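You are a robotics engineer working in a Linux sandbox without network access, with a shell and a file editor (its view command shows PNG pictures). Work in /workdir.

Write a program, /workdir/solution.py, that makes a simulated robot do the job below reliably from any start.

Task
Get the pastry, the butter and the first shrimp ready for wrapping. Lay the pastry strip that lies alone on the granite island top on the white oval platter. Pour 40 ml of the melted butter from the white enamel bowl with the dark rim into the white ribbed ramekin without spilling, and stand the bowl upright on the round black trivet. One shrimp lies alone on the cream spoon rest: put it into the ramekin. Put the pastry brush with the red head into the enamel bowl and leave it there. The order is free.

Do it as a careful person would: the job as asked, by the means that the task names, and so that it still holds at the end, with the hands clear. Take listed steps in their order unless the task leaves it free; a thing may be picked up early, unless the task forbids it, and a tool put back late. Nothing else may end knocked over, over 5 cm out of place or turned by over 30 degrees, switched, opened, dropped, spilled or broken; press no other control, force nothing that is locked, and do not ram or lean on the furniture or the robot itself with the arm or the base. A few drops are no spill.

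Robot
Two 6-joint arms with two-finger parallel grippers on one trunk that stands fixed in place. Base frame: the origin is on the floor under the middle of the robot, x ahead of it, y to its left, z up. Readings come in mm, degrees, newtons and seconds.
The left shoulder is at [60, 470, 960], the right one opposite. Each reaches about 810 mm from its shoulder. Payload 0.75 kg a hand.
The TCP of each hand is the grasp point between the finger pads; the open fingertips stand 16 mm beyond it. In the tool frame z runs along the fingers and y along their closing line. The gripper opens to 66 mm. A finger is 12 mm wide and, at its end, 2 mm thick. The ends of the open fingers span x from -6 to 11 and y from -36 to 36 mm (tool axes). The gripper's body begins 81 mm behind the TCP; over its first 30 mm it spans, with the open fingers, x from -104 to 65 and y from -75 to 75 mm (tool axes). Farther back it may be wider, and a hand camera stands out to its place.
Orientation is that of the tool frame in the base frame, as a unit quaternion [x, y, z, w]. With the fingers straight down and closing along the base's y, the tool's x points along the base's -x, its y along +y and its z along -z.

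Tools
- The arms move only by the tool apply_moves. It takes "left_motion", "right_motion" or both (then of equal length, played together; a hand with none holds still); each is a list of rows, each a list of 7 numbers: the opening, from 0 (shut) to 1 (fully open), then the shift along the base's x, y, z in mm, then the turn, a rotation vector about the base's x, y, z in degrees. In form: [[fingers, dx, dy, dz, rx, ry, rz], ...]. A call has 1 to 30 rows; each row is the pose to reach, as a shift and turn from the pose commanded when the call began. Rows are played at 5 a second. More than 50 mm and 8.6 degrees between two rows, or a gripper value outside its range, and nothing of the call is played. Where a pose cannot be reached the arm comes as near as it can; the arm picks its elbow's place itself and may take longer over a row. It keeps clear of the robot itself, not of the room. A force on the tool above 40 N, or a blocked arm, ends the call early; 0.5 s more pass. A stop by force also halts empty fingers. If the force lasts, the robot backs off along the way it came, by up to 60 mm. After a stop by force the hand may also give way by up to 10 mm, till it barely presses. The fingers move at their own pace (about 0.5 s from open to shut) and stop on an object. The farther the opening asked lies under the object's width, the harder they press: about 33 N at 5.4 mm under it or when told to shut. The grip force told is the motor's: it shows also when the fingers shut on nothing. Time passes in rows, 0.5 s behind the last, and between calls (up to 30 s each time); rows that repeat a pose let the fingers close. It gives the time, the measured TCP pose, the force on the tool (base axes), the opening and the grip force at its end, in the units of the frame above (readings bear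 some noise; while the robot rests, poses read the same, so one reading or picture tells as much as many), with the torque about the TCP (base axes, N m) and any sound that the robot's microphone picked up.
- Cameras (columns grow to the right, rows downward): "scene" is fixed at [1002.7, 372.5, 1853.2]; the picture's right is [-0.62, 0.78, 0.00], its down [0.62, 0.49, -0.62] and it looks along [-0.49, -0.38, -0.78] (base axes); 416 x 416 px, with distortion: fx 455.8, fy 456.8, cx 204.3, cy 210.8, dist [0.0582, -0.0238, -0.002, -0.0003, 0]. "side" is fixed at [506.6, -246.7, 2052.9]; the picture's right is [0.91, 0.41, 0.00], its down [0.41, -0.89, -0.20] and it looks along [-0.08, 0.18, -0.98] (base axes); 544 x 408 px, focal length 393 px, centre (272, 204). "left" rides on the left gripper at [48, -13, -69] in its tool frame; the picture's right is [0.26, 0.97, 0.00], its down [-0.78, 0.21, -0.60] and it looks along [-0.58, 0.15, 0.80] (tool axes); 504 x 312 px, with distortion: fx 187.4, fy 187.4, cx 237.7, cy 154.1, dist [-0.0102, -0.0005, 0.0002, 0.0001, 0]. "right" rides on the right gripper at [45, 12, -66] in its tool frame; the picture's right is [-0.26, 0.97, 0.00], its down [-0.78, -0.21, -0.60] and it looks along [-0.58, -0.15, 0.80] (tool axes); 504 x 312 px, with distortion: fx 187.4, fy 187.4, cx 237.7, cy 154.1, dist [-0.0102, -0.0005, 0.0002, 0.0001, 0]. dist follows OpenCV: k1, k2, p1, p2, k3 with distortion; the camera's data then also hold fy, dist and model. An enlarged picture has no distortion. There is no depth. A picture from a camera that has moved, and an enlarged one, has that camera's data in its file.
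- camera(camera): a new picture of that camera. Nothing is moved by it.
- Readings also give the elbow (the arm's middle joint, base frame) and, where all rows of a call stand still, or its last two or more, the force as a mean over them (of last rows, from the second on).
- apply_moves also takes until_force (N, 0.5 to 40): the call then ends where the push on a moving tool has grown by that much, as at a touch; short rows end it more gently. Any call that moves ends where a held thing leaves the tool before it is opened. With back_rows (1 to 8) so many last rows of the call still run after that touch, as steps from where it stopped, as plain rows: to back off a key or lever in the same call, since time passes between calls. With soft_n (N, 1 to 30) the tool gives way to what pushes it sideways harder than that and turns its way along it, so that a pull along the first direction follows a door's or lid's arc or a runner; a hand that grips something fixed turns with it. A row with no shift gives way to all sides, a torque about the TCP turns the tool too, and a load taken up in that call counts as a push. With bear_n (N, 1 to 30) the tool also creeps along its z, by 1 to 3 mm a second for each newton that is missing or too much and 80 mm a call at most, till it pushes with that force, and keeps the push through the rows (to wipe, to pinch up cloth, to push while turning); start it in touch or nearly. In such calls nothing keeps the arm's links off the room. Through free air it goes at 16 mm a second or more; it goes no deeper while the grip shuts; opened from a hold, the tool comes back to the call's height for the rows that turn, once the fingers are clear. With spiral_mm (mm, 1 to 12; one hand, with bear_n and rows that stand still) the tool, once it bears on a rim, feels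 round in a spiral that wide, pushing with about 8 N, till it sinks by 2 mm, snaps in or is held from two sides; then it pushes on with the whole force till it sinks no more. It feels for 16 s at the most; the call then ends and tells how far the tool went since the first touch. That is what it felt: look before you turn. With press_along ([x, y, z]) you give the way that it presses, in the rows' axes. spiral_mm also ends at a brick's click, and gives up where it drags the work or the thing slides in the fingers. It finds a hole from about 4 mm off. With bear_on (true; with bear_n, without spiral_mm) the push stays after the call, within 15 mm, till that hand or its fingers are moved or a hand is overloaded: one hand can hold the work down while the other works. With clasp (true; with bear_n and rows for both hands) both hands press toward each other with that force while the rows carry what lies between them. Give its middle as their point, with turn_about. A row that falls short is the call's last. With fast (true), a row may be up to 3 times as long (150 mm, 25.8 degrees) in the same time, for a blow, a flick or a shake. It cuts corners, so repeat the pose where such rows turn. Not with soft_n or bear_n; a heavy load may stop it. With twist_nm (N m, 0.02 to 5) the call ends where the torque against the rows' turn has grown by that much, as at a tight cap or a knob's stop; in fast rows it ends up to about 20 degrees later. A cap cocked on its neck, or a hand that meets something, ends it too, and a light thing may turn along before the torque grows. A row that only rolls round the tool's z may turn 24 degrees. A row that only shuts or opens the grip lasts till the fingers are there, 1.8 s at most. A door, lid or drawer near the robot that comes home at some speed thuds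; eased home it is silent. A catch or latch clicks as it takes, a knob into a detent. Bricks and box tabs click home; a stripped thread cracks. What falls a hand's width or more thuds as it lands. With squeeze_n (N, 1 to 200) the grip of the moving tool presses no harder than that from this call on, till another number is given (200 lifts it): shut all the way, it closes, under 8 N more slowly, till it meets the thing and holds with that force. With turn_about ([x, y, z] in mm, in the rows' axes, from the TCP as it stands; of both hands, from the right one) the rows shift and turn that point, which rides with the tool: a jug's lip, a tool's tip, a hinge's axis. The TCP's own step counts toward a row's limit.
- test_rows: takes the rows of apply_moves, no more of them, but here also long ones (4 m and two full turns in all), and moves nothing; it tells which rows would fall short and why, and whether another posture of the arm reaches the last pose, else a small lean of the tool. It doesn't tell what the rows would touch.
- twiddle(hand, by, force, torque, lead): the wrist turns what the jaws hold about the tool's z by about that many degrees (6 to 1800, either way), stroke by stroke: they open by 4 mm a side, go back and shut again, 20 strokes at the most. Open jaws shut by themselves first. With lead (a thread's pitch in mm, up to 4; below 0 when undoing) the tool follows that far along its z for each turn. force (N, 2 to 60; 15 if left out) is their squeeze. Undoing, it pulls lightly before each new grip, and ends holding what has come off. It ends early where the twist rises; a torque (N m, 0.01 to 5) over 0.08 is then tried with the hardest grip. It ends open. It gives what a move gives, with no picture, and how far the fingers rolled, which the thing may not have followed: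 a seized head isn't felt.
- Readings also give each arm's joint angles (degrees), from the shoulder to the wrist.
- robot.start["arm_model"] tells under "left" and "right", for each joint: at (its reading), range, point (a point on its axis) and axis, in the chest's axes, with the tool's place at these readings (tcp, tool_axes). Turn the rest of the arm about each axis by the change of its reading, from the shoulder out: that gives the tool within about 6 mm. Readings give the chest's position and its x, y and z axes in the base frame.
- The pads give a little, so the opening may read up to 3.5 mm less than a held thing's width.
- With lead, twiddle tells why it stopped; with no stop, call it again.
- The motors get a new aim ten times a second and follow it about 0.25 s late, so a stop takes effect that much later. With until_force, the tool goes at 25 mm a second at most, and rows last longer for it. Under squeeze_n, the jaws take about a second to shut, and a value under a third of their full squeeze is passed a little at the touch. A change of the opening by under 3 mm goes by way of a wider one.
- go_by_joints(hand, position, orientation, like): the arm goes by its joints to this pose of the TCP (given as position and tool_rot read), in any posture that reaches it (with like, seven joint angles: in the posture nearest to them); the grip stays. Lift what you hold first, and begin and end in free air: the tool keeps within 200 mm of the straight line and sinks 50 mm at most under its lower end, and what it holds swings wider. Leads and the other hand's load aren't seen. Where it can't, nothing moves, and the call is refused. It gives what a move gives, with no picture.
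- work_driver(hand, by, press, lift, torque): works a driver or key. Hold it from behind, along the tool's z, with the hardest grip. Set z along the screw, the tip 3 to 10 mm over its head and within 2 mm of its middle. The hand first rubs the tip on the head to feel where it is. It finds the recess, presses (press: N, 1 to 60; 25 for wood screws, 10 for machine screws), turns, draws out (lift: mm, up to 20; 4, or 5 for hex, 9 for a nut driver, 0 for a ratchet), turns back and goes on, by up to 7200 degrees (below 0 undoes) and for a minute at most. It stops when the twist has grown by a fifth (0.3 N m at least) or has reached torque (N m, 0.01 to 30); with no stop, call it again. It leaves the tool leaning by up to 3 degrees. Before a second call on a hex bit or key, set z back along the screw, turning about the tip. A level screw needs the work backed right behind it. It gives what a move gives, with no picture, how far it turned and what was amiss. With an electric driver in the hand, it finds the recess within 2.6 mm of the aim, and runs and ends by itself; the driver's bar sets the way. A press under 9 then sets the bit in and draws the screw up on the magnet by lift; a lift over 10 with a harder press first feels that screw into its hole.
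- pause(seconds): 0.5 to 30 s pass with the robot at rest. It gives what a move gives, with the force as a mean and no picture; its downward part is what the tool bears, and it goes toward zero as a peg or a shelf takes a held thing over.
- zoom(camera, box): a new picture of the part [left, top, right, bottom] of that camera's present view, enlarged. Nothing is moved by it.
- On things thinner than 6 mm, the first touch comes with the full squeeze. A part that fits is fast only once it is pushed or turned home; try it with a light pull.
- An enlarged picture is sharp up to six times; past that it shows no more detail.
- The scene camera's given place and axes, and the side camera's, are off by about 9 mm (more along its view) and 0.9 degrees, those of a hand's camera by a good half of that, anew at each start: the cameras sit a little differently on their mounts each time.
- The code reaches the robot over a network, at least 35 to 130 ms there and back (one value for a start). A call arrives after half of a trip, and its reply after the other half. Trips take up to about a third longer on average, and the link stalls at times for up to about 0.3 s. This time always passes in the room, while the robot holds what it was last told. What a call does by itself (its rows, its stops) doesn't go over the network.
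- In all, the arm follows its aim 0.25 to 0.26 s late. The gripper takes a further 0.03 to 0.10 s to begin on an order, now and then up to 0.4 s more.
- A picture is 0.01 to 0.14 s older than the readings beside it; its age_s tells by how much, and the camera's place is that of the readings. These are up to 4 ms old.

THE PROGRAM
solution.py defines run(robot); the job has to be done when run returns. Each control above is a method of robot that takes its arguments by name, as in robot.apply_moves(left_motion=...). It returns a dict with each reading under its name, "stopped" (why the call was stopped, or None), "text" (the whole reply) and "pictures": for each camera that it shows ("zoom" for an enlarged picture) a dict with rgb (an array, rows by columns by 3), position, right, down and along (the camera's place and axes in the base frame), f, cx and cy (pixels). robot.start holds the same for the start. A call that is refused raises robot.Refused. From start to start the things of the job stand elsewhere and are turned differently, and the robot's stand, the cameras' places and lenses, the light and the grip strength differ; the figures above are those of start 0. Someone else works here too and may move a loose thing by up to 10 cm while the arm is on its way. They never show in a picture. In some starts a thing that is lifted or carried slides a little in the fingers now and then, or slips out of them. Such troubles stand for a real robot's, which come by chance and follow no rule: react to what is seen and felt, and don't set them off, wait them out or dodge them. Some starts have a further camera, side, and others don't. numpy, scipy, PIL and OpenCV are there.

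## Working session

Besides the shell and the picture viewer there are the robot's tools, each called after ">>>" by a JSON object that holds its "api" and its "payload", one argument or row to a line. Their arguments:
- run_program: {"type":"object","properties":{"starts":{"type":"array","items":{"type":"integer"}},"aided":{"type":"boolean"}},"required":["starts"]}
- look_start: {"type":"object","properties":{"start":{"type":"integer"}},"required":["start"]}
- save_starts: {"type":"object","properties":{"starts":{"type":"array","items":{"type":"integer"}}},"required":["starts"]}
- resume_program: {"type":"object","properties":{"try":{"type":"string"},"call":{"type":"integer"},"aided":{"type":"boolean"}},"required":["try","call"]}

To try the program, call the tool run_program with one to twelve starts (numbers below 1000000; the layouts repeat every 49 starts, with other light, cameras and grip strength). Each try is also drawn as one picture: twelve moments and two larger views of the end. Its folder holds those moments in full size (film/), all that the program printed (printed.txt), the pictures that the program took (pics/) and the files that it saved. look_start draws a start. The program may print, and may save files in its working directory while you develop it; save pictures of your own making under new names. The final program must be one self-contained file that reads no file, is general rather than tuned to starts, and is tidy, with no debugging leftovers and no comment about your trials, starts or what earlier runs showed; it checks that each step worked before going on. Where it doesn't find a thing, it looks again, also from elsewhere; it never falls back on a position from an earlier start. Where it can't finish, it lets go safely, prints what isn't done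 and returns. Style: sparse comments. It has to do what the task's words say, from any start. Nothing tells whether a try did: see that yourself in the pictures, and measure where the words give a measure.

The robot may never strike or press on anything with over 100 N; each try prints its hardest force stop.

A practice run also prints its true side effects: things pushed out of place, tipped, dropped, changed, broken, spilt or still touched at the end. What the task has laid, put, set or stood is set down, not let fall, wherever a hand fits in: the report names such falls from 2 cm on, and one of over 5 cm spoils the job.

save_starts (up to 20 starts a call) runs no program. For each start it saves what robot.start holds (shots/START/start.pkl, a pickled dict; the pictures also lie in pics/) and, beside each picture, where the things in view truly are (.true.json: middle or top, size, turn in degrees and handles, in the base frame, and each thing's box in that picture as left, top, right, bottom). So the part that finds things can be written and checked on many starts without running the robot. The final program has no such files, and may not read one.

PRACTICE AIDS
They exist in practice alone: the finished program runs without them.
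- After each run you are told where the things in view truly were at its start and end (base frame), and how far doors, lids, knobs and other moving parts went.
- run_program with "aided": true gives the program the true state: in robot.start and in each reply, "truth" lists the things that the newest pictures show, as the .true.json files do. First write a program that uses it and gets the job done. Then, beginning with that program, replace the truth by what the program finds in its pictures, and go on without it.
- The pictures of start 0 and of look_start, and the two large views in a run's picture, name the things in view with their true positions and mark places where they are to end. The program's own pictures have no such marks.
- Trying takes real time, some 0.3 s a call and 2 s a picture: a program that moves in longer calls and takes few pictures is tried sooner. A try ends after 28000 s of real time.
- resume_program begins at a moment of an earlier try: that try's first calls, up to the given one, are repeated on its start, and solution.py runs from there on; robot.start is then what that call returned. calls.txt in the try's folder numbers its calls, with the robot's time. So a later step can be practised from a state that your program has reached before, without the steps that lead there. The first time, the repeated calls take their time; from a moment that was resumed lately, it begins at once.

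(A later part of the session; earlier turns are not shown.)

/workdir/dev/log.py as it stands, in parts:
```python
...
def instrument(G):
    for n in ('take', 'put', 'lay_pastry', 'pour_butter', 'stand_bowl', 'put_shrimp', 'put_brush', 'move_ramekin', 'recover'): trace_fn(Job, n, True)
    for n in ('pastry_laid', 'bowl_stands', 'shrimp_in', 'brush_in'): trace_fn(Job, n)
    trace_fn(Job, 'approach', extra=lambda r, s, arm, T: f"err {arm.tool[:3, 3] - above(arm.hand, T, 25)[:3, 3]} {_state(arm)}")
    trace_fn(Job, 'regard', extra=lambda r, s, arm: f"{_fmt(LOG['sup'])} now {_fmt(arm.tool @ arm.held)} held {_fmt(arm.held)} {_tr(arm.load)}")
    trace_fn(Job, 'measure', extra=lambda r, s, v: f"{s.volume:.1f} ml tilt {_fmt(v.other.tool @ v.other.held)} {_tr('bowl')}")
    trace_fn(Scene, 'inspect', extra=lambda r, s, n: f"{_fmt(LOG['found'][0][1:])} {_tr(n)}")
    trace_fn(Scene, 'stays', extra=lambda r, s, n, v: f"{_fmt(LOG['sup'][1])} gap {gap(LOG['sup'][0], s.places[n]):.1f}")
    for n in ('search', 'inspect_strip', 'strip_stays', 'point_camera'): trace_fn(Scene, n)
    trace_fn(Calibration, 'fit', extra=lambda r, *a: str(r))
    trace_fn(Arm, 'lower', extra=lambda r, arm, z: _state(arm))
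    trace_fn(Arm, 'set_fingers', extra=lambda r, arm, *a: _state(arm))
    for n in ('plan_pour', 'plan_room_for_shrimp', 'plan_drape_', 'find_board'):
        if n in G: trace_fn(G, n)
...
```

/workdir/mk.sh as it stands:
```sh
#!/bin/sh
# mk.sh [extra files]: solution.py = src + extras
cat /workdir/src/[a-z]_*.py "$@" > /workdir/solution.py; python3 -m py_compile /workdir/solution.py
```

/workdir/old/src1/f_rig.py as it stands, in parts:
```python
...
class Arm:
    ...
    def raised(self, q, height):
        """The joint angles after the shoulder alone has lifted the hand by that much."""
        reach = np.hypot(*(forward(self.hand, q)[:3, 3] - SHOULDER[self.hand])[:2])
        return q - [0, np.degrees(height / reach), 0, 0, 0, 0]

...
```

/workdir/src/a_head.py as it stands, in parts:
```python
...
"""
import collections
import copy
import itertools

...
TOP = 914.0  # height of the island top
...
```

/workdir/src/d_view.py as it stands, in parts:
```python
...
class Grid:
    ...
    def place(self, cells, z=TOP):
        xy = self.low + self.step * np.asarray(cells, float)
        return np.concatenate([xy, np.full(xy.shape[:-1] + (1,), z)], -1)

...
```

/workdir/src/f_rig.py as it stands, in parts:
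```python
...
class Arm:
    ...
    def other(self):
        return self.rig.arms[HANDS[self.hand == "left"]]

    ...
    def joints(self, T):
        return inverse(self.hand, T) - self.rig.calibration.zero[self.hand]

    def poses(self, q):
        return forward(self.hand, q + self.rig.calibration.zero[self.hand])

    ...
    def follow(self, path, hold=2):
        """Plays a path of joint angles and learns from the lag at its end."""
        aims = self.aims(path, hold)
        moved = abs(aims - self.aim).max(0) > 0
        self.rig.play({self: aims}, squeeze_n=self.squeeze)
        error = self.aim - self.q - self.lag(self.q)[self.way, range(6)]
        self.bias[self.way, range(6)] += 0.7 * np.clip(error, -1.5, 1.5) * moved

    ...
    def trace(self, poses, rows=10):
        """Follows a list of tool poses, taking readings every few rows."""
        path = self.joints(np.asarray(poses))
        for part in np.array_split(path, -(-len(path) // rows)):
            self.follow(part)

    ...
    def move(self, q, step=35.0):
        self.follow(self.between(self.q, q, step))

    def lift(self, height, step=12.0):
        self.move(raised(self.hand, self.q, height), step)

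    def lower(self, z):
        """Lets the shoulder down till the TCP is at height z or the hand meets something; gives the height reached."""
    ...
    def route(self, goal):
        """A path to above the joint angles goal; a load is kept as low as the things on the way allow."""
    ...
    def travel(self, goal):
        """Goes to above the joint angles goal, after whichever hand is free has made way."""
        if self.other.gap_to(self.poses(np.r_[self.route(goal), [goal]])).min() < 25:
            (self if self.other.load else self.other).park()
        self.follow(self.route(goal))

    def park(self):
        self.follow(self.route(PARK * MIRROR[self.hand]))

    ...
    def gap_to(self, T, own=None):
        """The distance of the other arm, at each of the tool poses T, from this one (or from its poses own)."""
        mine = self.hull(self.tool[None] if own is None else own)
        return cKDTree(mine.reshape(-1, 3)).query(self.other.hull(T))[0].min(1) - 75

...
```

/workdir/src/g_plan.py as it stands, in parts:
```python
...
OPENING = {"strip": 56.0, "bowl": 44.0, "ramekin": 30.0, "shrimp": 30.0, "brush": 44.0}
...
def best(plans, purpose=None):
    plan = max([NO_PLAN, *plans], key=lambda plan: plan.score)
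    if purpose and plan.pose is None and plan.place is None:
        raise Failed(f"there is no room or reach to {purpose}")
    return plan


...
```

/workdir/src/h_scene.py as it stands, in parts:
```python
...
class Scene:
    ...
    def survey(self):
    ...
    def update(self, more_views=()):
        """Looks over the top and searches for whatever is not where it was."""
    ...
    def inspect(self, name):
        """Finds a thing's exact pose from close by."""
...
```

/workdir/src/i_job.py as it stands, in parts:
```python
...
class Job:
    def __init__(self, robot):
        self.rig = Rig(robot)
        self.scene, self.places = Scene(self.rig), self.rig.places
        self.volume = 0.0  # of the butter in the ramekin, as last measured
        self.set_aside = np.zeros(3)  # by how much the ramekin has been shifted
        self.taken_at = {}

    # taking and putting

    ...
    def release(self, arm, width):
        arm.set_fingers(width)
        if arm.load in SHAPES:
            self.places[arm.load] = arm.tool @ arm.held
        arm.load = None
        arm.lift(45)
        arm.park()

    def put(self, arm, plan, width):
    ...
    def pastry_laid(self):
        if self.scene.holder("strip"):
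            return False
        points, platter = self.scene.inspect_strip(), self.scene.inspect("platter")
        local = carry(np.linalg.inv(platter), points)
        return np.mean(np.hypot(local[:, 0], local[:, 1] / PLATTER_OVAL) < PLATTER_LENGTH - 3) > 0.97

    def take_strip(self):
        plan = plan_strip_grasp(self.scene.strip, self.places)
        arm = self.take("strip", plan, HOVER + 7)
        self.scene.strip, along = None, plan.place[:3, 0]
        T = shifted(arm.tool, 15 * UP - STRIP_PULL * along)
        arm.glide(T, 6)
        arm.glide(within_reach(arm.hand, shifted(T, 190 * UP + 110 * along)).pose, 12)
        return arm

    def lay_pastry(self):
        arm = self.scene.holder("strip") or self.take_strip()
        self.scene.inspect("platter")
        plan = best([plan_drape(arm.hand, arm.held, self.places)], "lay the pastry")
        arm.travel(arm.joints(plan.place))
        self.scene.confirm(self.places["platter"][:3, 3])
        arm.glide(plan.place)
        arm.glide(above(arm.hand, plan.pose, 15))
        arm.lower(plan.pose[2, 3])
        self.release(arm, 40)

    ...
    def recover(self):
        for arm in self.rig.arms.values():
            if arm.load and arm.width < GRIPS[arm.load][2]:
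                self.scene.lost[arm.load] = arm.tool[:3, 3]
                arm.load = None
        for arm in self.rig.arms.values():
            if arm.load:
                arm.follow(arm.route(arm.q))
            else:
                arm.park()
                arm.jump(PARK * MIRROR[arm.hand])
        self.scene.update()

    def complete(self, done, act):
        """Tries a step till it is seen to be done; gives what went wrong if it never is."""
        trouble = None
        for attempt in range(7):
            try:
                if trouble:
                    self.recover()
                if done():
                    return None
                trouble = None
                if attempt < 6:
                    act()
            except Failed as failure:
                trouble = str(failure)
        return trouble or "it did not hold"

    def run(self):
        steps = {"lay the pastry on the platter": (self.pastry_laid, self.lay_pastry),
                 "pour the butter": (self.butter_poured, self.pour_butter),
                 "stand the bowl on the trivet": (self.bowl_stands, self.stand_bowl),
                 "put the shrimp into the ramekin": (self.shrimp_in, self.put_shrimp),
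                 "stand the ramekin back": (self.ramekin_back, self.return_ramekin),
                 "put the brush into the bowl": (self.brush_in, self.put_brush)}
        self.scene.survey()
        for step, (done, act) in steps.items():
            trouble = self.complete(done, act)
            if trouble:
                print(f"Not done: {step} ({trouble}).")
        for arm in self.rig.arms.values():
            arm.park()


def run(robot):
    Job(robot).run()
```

```bash
cd /workdir && cat > dev/ed.py <<'E'
def sub(path, old, new):
    path='/workdir/src/'+path if not path.startswith('/') else path
    s=open(path).read()
    assert s.count(old)==1,(path,old,s.count(old))
    open(path,'w').write(s.replace(old,new))
E
cd dev && python3 - <<'E'
from ed import sub
f='i_job.py'
sub(f,'''        self.taken_at = {}
''','''        self.taken_at = {}
        self.upset = False  # whether something has failed since the last look round
''')
sub(f,'''        arm.lift(45)
        arm.park()
''','''        arm.lift(45)
''')
sub(f,'''        self.scene.strip, along = None, plan.place[:3, 0]
''','''        self.scene.strip, along = None, plan.place[:3, 0]
        arm.held = np.linalg.inv(plan.pose) @ plan.place
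''')
s=open('/workdir/src/i_job.py').read()
i=s.index('    def complete(self'); 
s=s[:i]+'''    def complete(self, done, act):
        """Tries a step till it is seen to be done; gives what went wrong if it never is."""
        trouble = "it does not stay in place"
        for tries_left in range(6, -1, -1):
            try:
                if self.upset:
                    self.recover()
                if done():
                    return None
                if tries_left:
                    act()
            except Failed as failure:
                trouble, self.upset = str(failure), True
        return trouble

    def let_go(self, *kept):
        """Sets down what the hands hold, if possible where it came from."""
        for arm in self.rig.arms.values():
            if arm.load and arm.load not in kept:
                with contextlib.suppress(Failed):
                    arm.travel(arm.joints(self.taken_at[arm.load]))
                with contextlib.suppress(Failed):
                    arm.lower(TOP)
                with contextlib.suppress(Failed):
                    self.release(arm, OPENING[arm.load])

    def run(self):
        steps = {"lay the pastry on the platter": (self.pastry_laid, self.lay_pastry),
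                 "pour the butter": (self.butter_poured, self.pour_butter),
                 "stand the bowl on the trivet": (self.bowl_stands, self.stand_bowl),
                 "put the shrimp into the ramekin": (self.shrimp_in, self.put_shrimp),
                 "stand the ramekin back": (self.ramekin_back, self.return_ramekin),
                 "put the brush into the bowl": (self.brush_in, self.put_brush)}
        self.scene.survey()
        for step, (done, act) in steps.items():
            trouble = self.complete(done, act)
            if trouble:
                print(f"Not done: {step} ({trouble}).")
                self.let_go(*["bowl"] * (act == self.pour_butter))
        for arm in self.rig.arms.values():
            arm.park()


def run(robot):
    Job(robot).run()
'''
open('/workdir/src/i_job.py','w').write(s)
sub(f,'''        self.scene.update()
''','''        self.scene.update()
        self.upset = False
''')
sub('a_head.py','import collections\n','import collections\nimport contextlib\n')
E
sed -i "s/for n in ('plan_pour', /for n in (/" log.py
python3 dry.py 3 2>&1 | cut -c1-200 | grep -v "measure\|set_fingers\|inspect\|lower"; for n in 0 1 6 24; do echo == $n; python3 dry.py $n 2>&1 | cut -c1-200 | grep  "GAP\|TILT\|LIMIT\|JUMP\|FAIL\|END\|Not done\|Error\|inf"; done
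```

```text
[ 32  22.2]  fit({..} views:le,ri,le,ri,le,ri,le,ri,le,ri,le,ri,le,ri) -> {..} {'l': 7} 
[ 36  25.4]  find_board(<__main__.View object at 0x7fe62178c9f0> [4.9 0.2 0.3]) -> <[ 740. -428.  914.] x0 z0/0>  
[ 37  25.4]  find_board(<__main__.View object at 0x7fe62178c9f0> [4.9 0.2 0.2]) -> <[ 724. -412.  914.] x0 z0/0>  
[ 39  30.6]  point_camera(Plan(-0.5 left <[ 542.8  264.6 1045.3] x-139 z158/-80> | None)) -> None  
[ 42  30.6]  pastry_laid() -> False  
[ 42  30.6]  > lay_pastry()
[ 42  30.6]    > take(strip Plan(-4.9 left <[447.3  63.6 935.5] x-9 z168/-9> | <[453.   62.7 918. ] x-9 z0/0>) 12.00)
[ 45  37.8]      point_camera(Plan(-1.2 right <[ 468.2 -102.  1084.4] x165 z132/104> | None)) -> None  
[ 48  49.0]      approach(left <[447.3  63.6 935.5] x-9 z168/-9>) -> None err [ 0.4 -0.7  0.7] <[448.   62.5 961.1] x-9 z166/-16> w56.0 q[-49.  35.  58.   8.  75. 139.] e[ 0.  -1.4 -0.4  0.  -0.2 -0. 
[ 58  59.2]    < take -> left  
[ 61  68.2]    point_camera(Plan(-inf None None | None)) -> None  
[ 82 112.4]  point_camera(Plan(-0.1 left <[ 507.2  211.4 1051. ] x-92 z164/-12> | None)) -> None  
[ 86 112.4]  pastry_laid() -> True  
[ 86 112.4]  > pour_butter()
[ 88 116.2]    point_camera(Plan(-0.2 right <[ 422.9 -171.6 1037.5] x153 z151/132> | None)) -> None  
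[ 93 120.8]    point_camera(Plan(-0.5 right <[ 515.9 -118.  1037.5] x93 z151/72> | None)) -> None  
[ 98 125.2]    point_camera(Plan(-0.2 right <[ 512.7 -263.5 1041.6] x57 z151/78> | None)) -> None  
[101 125.2]    > take(bowl Plan(-1.1 right <[ 527.3 -272.3  974.4] x-16 z152/16> | <[ 540. -200.  914.] x-100 z0/0>))
[104 131.0]      point_camera(Plan(-2.5 left <[ 407.9  -57.  1154.3] x-109 z122/-67> | None)) -> None  
[107 143.2]      approach(right <[ 527.3 -272.3  974.4] x-16 z152/16>) -> None err [ 0.   0.  -0.1] <[ 526.1 -272.8  999.3] x-17 z149/16> w44.0 q[  25.   11.   94.   -6.   46. -140.] e[ 0.  -1.4 -0.4 
[115 151.4]    < take -> right  
[118 159.4]    point_camera(Plan(-0.9 left <[ 488.5   17.4 1029.6] x-80 z145/-55> | None)) -> None  
[122 159.4]    regard(right) -> None 0 now <[ 541.4 -199.3  979.9] x-100 z7/-155> held <[-31.8 -58.   68.1] x84 z152/-29>  
[125 168.0]    point_camera(Plan(-0.6 left <[ 492.4   51.8 1011.6] x-25 z121/-68> | None)) -> None  
[125 168.0]    regard(right) -> None 0 now <[ 641.7 -126.9  992. ] x-102 z25/140> held <[-31.8 -58.   68.1] x84 z152/-29>  
[126 169.8]    regard(right) -> None 0 now <[ 643.4 -129.  1003.2] x-104 z30/141> held <[-31.8 -58.   68.1] x84 z152/-29>  
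[163 207.2]    TILT 42.881873296932795
[163 210.4]  bowl_stands() -> False  
[163 210.4]  > stand_bowl()
[165 215.8]    point_camera(Plan(-0.4 left <[ 364.7  -31.  1038.5] x-108 z151/-87> | None)) -> None  
[168 215.8]    regard(right) -> None 0 now <[ 641.7 -127.   991.9] x-102 z25/140> held <[-31.8 -58.   68.1] x84 z152/-29>  
[168 215.8]    > put(right Plan(-0.0 right <[ 368.3 -180.3  992.2] x-16 z152/16> | <[ 381. -108.  932.] x-100 z0/0>) 44.00)
[170 219.8]      point_camera(Plan(-1.7 left <[ 372.5   45.7 1196.9] x-134 z128/-98> | None)) -> None  
[172 227.4]      approach(right <[ 368.3 -180.3  992.2] x-16 z152/16>) -> None err [-0.  0. -0.] <[ 366.6 -182.3 1016.9] x-17 z149/19> w9 q[  50.   -4.  108.  -20.   50. -107.] e[ 0.  -1.4 -0.4 -0.  -
[182 238.6]    < put -> <[ 381. -108.  932.] x-100 z0/0>  
[184 242.0]  point_camera(Plan(-0.1 right <[ 327.6 -132.4 1064.7] x-5 z154/36> | None)) -> None  
[188 242.0]  bowl_stands() -> True  
[188 242.0]  shrimp_in() -> False  
[188 242.0]  > put_shrimp()
[191 250.6]    point_camera(Plan(-0.3 right <[ 485.8  -75.6 1041.6] x12 z151/33> | None)) -> None  
[196 254.2]    point_camera(Plan(-1.6 right <[ 556.9  -61.6 1025.6] x7 z139/36> | None)) -> None  
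[201 257.8]    point_camera(Plan(-1.6 right <[ 552.8  -57.8 1044.8] x7 z139/36> | None)) -> None  
[204 257.8]    plan_room_for_shrimp((Plan(-4.0 left <[636.6   6.3 947.7] x92 z127/-45> | <[638.7 -17.  934.3] x23 z17/180>), Plan(-4.0 left <[636.7   5.6 948.2] x94 z129/-43> | <[638.7 -17.  934.3] x2
[204 257.8]    > move_ramekin([   0. -100.    0.])
[206 261.8]      point_camera(Plan(-0.1 right <[ 485.8  -75.6 1041.6] x12 z151/33> | None)) -> None  
[209 261.8]      > take(ramekin Plan(-2.1 right <[575.1 -84.  959.5] x-150 z148/30> | <[550. -50. 914.] x0 z0/0>))
[212 269.0]        point_camera(Plan(-1.4 left <[ 509.9   72.6 1108.4] x-135 z132/-74> | None)) -> None  
[215 279.2]        approach(right <[575.1 -84.  959.5] x-150 z148/30>) -> None err [ 0. -0.  0.] <[574.8 -84.3 984.5] x-150 z146/30> w30.0 q[38. 38. 54. -5. 54. 10.] e[ 0.  -1.4 -0.4 -0.  -0.2 -0. ] F
[223 287.4]      < take -> right  
[223 287.4]      > put(right Plan(0.0 right <[ 575.1 -184.   959.3] x-150 z148/30> | <[ 550. -150.  914.] x0 z0/0>) 30.00)
[225 291.2]        point_camera(Plan(-2.1 left <[ 418.3  -21.2 1164. ] x-89 z128/-53> | None)) -> None  
[227 297.2]        approach(right <[ 575.1 -184.   959.3] x-150 z148/30>) -> None err [ 0. -0.  0.] <[ 574.7 -184.2  984.3] x-150 z146/30> w9 q[29. 25. 76.  1. 45. -2.] e[ 0.  -1.4 -0.4 -0.  -0.2 -0. 
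[237 308.4]      < put -> <[ 550. -150.  914.] x0 z0/0>  
[239 313.8]    point_camera(Plan(-0.6 right <[ 532.8 -212.1 1044. ] x139 z158/80> | None)) -> None  
[245 318.2]    point_camera(Plan(-2.0 left <[ 569.1   57.4 1019.5] x-83 z139/-54> | None)) -> None  
[251 321.8]    point_camera(Plan(-2.0 left <[ 565.1   61.2 1038.6] x-83 z139/-54> | None)) -> None  
[255 321.8]    > take(shrimp Plan(-1.4 right <[629.6 -27.2 943.7] x-132 z124/28> | <[635.8 -13.7 933.5] x-2 z17/-180>))
[258 326.6]      point_camera(Plan(-0.6 left <[ 554.6  111.3 1105.3] x-100 z134/-68> | None)) -> None  
[260 333.6]      approach(right <[629.6 -27.2 943.7] x-132 z124/28>) -> None err [0. 0. 0.] <[629.7 -27.1 968.7] x-132 z122/28> w30.0 q[ 41.  47.  53. -26.  26.  20.] e[ 0.  -1.4 -0.4  0.  -0.2  0. ] 
[268 341.8]    < take -> right  
[268 341.8]    > put(right Plan(-2.8 right <[ 560.2 -147.1  966.5] x-53 z147/63> | <[ 556.8 -143.5  949.3] x75 z36/165>) 24)
[271 353.0]      point_camera(Plan(-0.9 left <[ 477.2    5.2 1110.8] x-104 z128/-68> | None)) -> None  
[275 368.4]      approach(right <[ 560.2 -147.1  966.5] x-53 z147/63>) -> None err [ 0. -0.  0.] <[ 559.5 -147.5  991.3] x-52 z145/61> w9 q[  27.   29.   68.   23.   55. -105.] e[ 0.  -1.4 -0.4 -0.  -
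[285 379.6]    < put -> <[ 556.8 -143.5  949.3] x75 z36/165>  
[287 383.8]    point_camera(Plan(-0.2 right <[ 511.3 -171.8 1072.1] x-19 z158/40> | None)) -> None  
[290 383.8]  shrimp_in() -> True  
[290 383.8]  > move_ramekin([ -0. 100.  -0.])
[292 386.8]    point_camera(Plan(-0.0 right <[ 511.3 -171.8 1052.1] x-19 z158/40> | None)) -> None  
[295 386.8]    > take(ramekin Plan(-2.1 right <[ 575.1 -184.   959.5] x-150 z148/30> | <[ 550. -150.  914.] x0 z0/0>))
[298 394.6]      point_camera(Plan(-2.4 left <[ 485.   -19.4 1084.9] x-109 z122/-67> | None)) -> None  
[300 402.2]      approach(right <[ 575.1 -184.   959.5] x-150 z148/30>) -> None err [ 0. -0.  0.] <[ 574.7 -184.2  984.5] x-150 z146/30> w30.0 q[29. 25. 76.  1. 45. -2.] e[-0.  -1.4 -0.4 -0.  -0.2  0.
[308 410.4]    < take -> right  
[308 410.4]    > put(right Plan(0.0 right <[575.1 -84.  959.3] x-150 z148/30> | <[550. -50. 914.] x0 z0/0>) 30.00)
[310 414.0]      point_camera(Plan(-1.0 left <[ 434.3   62.8 1186.5] x-85 z134/-53> | None)) -> None  
[312 419.8]      approach(right <[575.1 -84.  959.3] x-150 z148/30>) -> None err [0. 0. 0.] <[574.8 -84.3 984.3] x-150 z146/30> w9 q[38. 38. 54. -5. 54. 10.] e[ 0.  -1.4 -0.4  0.  -0.2  0. ] F[0.0, 0.
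[322 431.0]    < put -> <[550. -50. 914.] x0 z0/0>  
[322 431.0]  brush_in() -> False  
[322 431.0]  > put_brush()
[324 434.6]    point_camera(Plan(-0.1 left <[ 345.4  -37.8 1056.5] x-93 z151/-72> | None)) -> None  
[330 446.8]    point_camera(Plan(-0.3 right <[ 547.1 -440.2 1054.5] x136 z170/23> | None)) -> None  
[333 446.8]    > take(brush Plan(-0.0 right <[ 607.4 -376.6  935.4] x55 z171/55> | <[ 577. -420.  914.] x-125 z0/0>) 12.00)
[336 455.0]      point_camera(Plan(-4.9 left <[ 454.7  -68.5 1107.4] x-145 z114/-71> | None)) -> None  
[338 461.2]      approach(right <[ 607.4 -376.6  935.4] x55 z171/55>) -> None err [0. 0. 0.] <[ 608.  -376.5  960.4] x55 z169/45> w44.0 q[  7.  36.  56.   7.  80. 131.] e[-0.  -1.4 -0.4  0.  -0.2 -0. 
[348 471.4]    < take -> right  
[349 473.8]    regard(right) -> None 0 now <[ 578.8 -419.8  974.1] x-125 z7/-173> held <[-53.4   0.7   1.7] x180 z172/-7>  
[349 473.8]    > put(right Plan(0.0 right <[ 396.8  -15.5 1032.7] x80 z138/81> | <[390.6 -53.5 995.6] x-100 z34/-100>) 34)
[351 478.0]      point_camera(Plan(-0.3 left <[ 339.8  126.8 1198.3] x-132 z138/-76> | None)) -> None  
[354 492.0]      approach(right <[ 396.8  -15.5 1032.7] x80 z138/81>) -> None err [-0.  0.  0.] <[ 394.2  -18.2 1057.3] x81 z136/80> w9 q[ 45.  17.  79.  31.  50. 132.] e[-0.  -1.4 -0.4  0.  -0.2 -0. 
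[364 503.2]    < put -> <[390.6 -53.5 995.6] x-100 z34/-100>  
[366 507.0]    point_camera(Plan(-0.2 right <[ 340.7 -186.7 1133.6] x93 z151/72> | None)) -> None  
[370 507.0]  brush_in() -> True  
[372 515.2]  END
515.1999999999991 372
== 0
[ 62  69.0]    point_camera(Plan(-inf None None | None)) -> None  
[164 207.0]    TILT 42.843812985149086
[267 345.4]    > put(left Plan(-inf None None | None) 24)
[267 345.4]      FAILED in put there is no room or reach to put the shrimp down
[270 355.0]    > put(left Plan(-inf None None | None) 24)
[270 355.0]      FAILED in put there is no room or reach to put the shrimp down
[273 360.0]    > put(left Plan(-inf None None | None) 24)
[273 360.0]      FAILED in put there is no room or reach to put the shrimp down
[276 364.8]    > put(left Plan(-inf None None | None) 24)
[276 364.8]      FAILED in put there is no room or reach to put the shrimp down
[279 369.6]    > put(left Plan(-inf None None | None) 24)
[279 369.6]      FAILED in put there is no room or reach to put the shrimp down
[282 374.4]    > put(left Plan(-inf None None | None) 24)
[282 374.4]      FAILED in put there is no room or reach to put the shrimp down
Not done: put the shrimp into the ramekin (there is no room or reach to put the shrimp down).
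[389 542.2]  END
== 1
[ 58  68.0]    point_camera(Plan(-inf None None | None)) -> None  
[163 204.8]    TILT 42.98891350196744
[289 386.0]  END
== 6
[ 59  68.8]    point_camera(Plan(-inf None None | None)) -> None  
[161 214.2]    TILT 43.371212694061555
[370 525.2]  END
== 24
[ 78  98.2]    GAP left -3.218345361673286
[ 79 100.6]    GAP left -3.2067767721330824
[ 80 101.6]    GAP left -2.920252763703104
[ 81 102.6]    GAP left -2.4923353864299997
[ 82 103.6]    GAP left -1.8934308610235746
[ 83 104.6]    GAP left -1.5111215108892821
[ 84 105.6]    GAP left -1.5111215108892821
[ 85 106.8]    GAP left -2.99126096210135
[ 86 108.8]  GAP right 2.3133006966701117
[122 156.6]    GAP right -10.953671616220205
[173 234.6]    TILT 42.959564539422374
[346 476.8]  END
```

```bash
cd /workdir/dev && python3 - <<'E'
from ed import sub
sub('i_job.py','''        self.scene.inspect("platter")
        plan = best([plan_drape''','''        plan = best([plan_drape''')
sub('f_rig.py','''        path = self.joints(np.asarray(poses))
''','''        self.make_way(poses)
        path = self.joints(poses)
''')
sub('f_rig.py','''        """Goes to above the joint angles goal, after whichever hand is free has made way."""
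        if self.other.gap_to(self.poses(np.r_[self.route(goal), [goal]])).min() < 25:
            (self if self.other.load else self.other).park()
        self.follow(self.route(goal))
''','''        """Goes to above the joint angles goal."""
        self.make_way(self.poses(np.r_[self.route(goal), [goal]]))
        self.follow(self.route(goal))

    def make_way(self, poses):
        """Withdraws whichever hand is free if these poses come near the other arm."""
        if self.other.gap_to(poses).min() < 25:
            (self if self.other.load else self.other).park()
''')
E
for n in 24 4; do echo == $n; python3 dry.py $n 2>&1 | cut -c1-200 | grep -B4 -A2 "GAP\|LIMIT\|JUMP\|FAIL\|END\|Not done\|Error\|inf"; done; cd ..; ./mk.sh dev/log.py
```

```text
== 24
[106 137.8]      approach(right <[ 527.  -282.4  974.4] x-6 z152/26>) -> None err [ 0. -0. -0.] <[ 525.8 -282.9  999.4] x-7 z149/25> w44.0 q[  21.   10.   95.    3.   45. -158.] e[ 0.  -1.4 -0.4 -0.  
[113 144.8]      lower(right 974.40) -> 974.21 <[ 527.  -282.4  974.2] x-6 z152/26> w44.0 q[  21.   13.   95.    3.   45. -158.] e[ 0.  -1.4 -0.4 -0.  -0.2 -0. ] F[0.5, -0.3, 0.5] 
[114 146.0]      set_fingers(right 0 200) -> None <[ 527.  -282.4  974.2] x-6 z152/26> w9 q[  21.   13.   95.    3.   45. -158.] e[ 0.  -1.4 -0.4 -0.  -0.2 -0. ] F[0.5, -0.3, 0.5] 
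[114 146.0]    < take -> right  
[115 146.0]    GAP right -10.963650342539935
[120 166.8]    point_camera(Plan(-0.3 left <[ 392.9   -6.3 1042.1] x-27 z151/-48> | None)) -> None  
[123 166.8]    inspect(ramekin) -> <[450. -50. 914.] x0 z0/0> (1.00, 1.00)  
--
[330 452.2]      set_fingers(right 34) -> None <[ 294.9  -61.5 1026.4] x90 z146/94> w34.0 q[ 51.   6.  96.  27.  56. 130.] e[-0.  -1.4 -0.4  0.  -0.2 -0. ] F[0.5, -0.3, 0.5] 
[331 454.2]    < put -> <[ 295.  -103.6  995.6] x-90 z34/-90>  
[333 458.2]    point_camera(Plan(-0.2 right <[ 252.8 -231.9 1135.9] x110 z154/69> | None)) -> None  
[337 458.2]  brush_in() -> True  
[339 466.2]  END
466.1999999999994 339
== 4
[326 414.2]      set_fingers(right 34) -> None <[ 336.1 -155.4 1028.6] x-91 z148/92> w34.0 q[ 37.  -1. 103.  29.  62. -63.] e[ 0.  -1.4 -0.4 -0.  -0.2 -0. ] F[0.5, -0.3, -0.2] 
[327 416.2]    < put -> <[ 335.  -200.6  995.6] x-90 z34/-90>  
[329 421.0]    point_camera(Plan(-0.3 right <[ 306.2 -279.6 1152.9] x-47 z164/33> | None)) -> None  
[333 421.0]  brush_in() -> True  
[335 432.0]  END
431.99999999999943 335
```

```bash
cd /workdir/dev && python3 - <<'E'
from ed import sub
sub('f_rig.py','''        self.move(raised(self.hand, self.q, height), step)
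''','''        self.make_way(self.poses(raised(self.hand, self.q, np.array([height]))))
        self.move(raised(self.hand, self.q, height), step)
''')
E
cd ..; ./mk.sh dev/log.py
```

```text
(no output)
```

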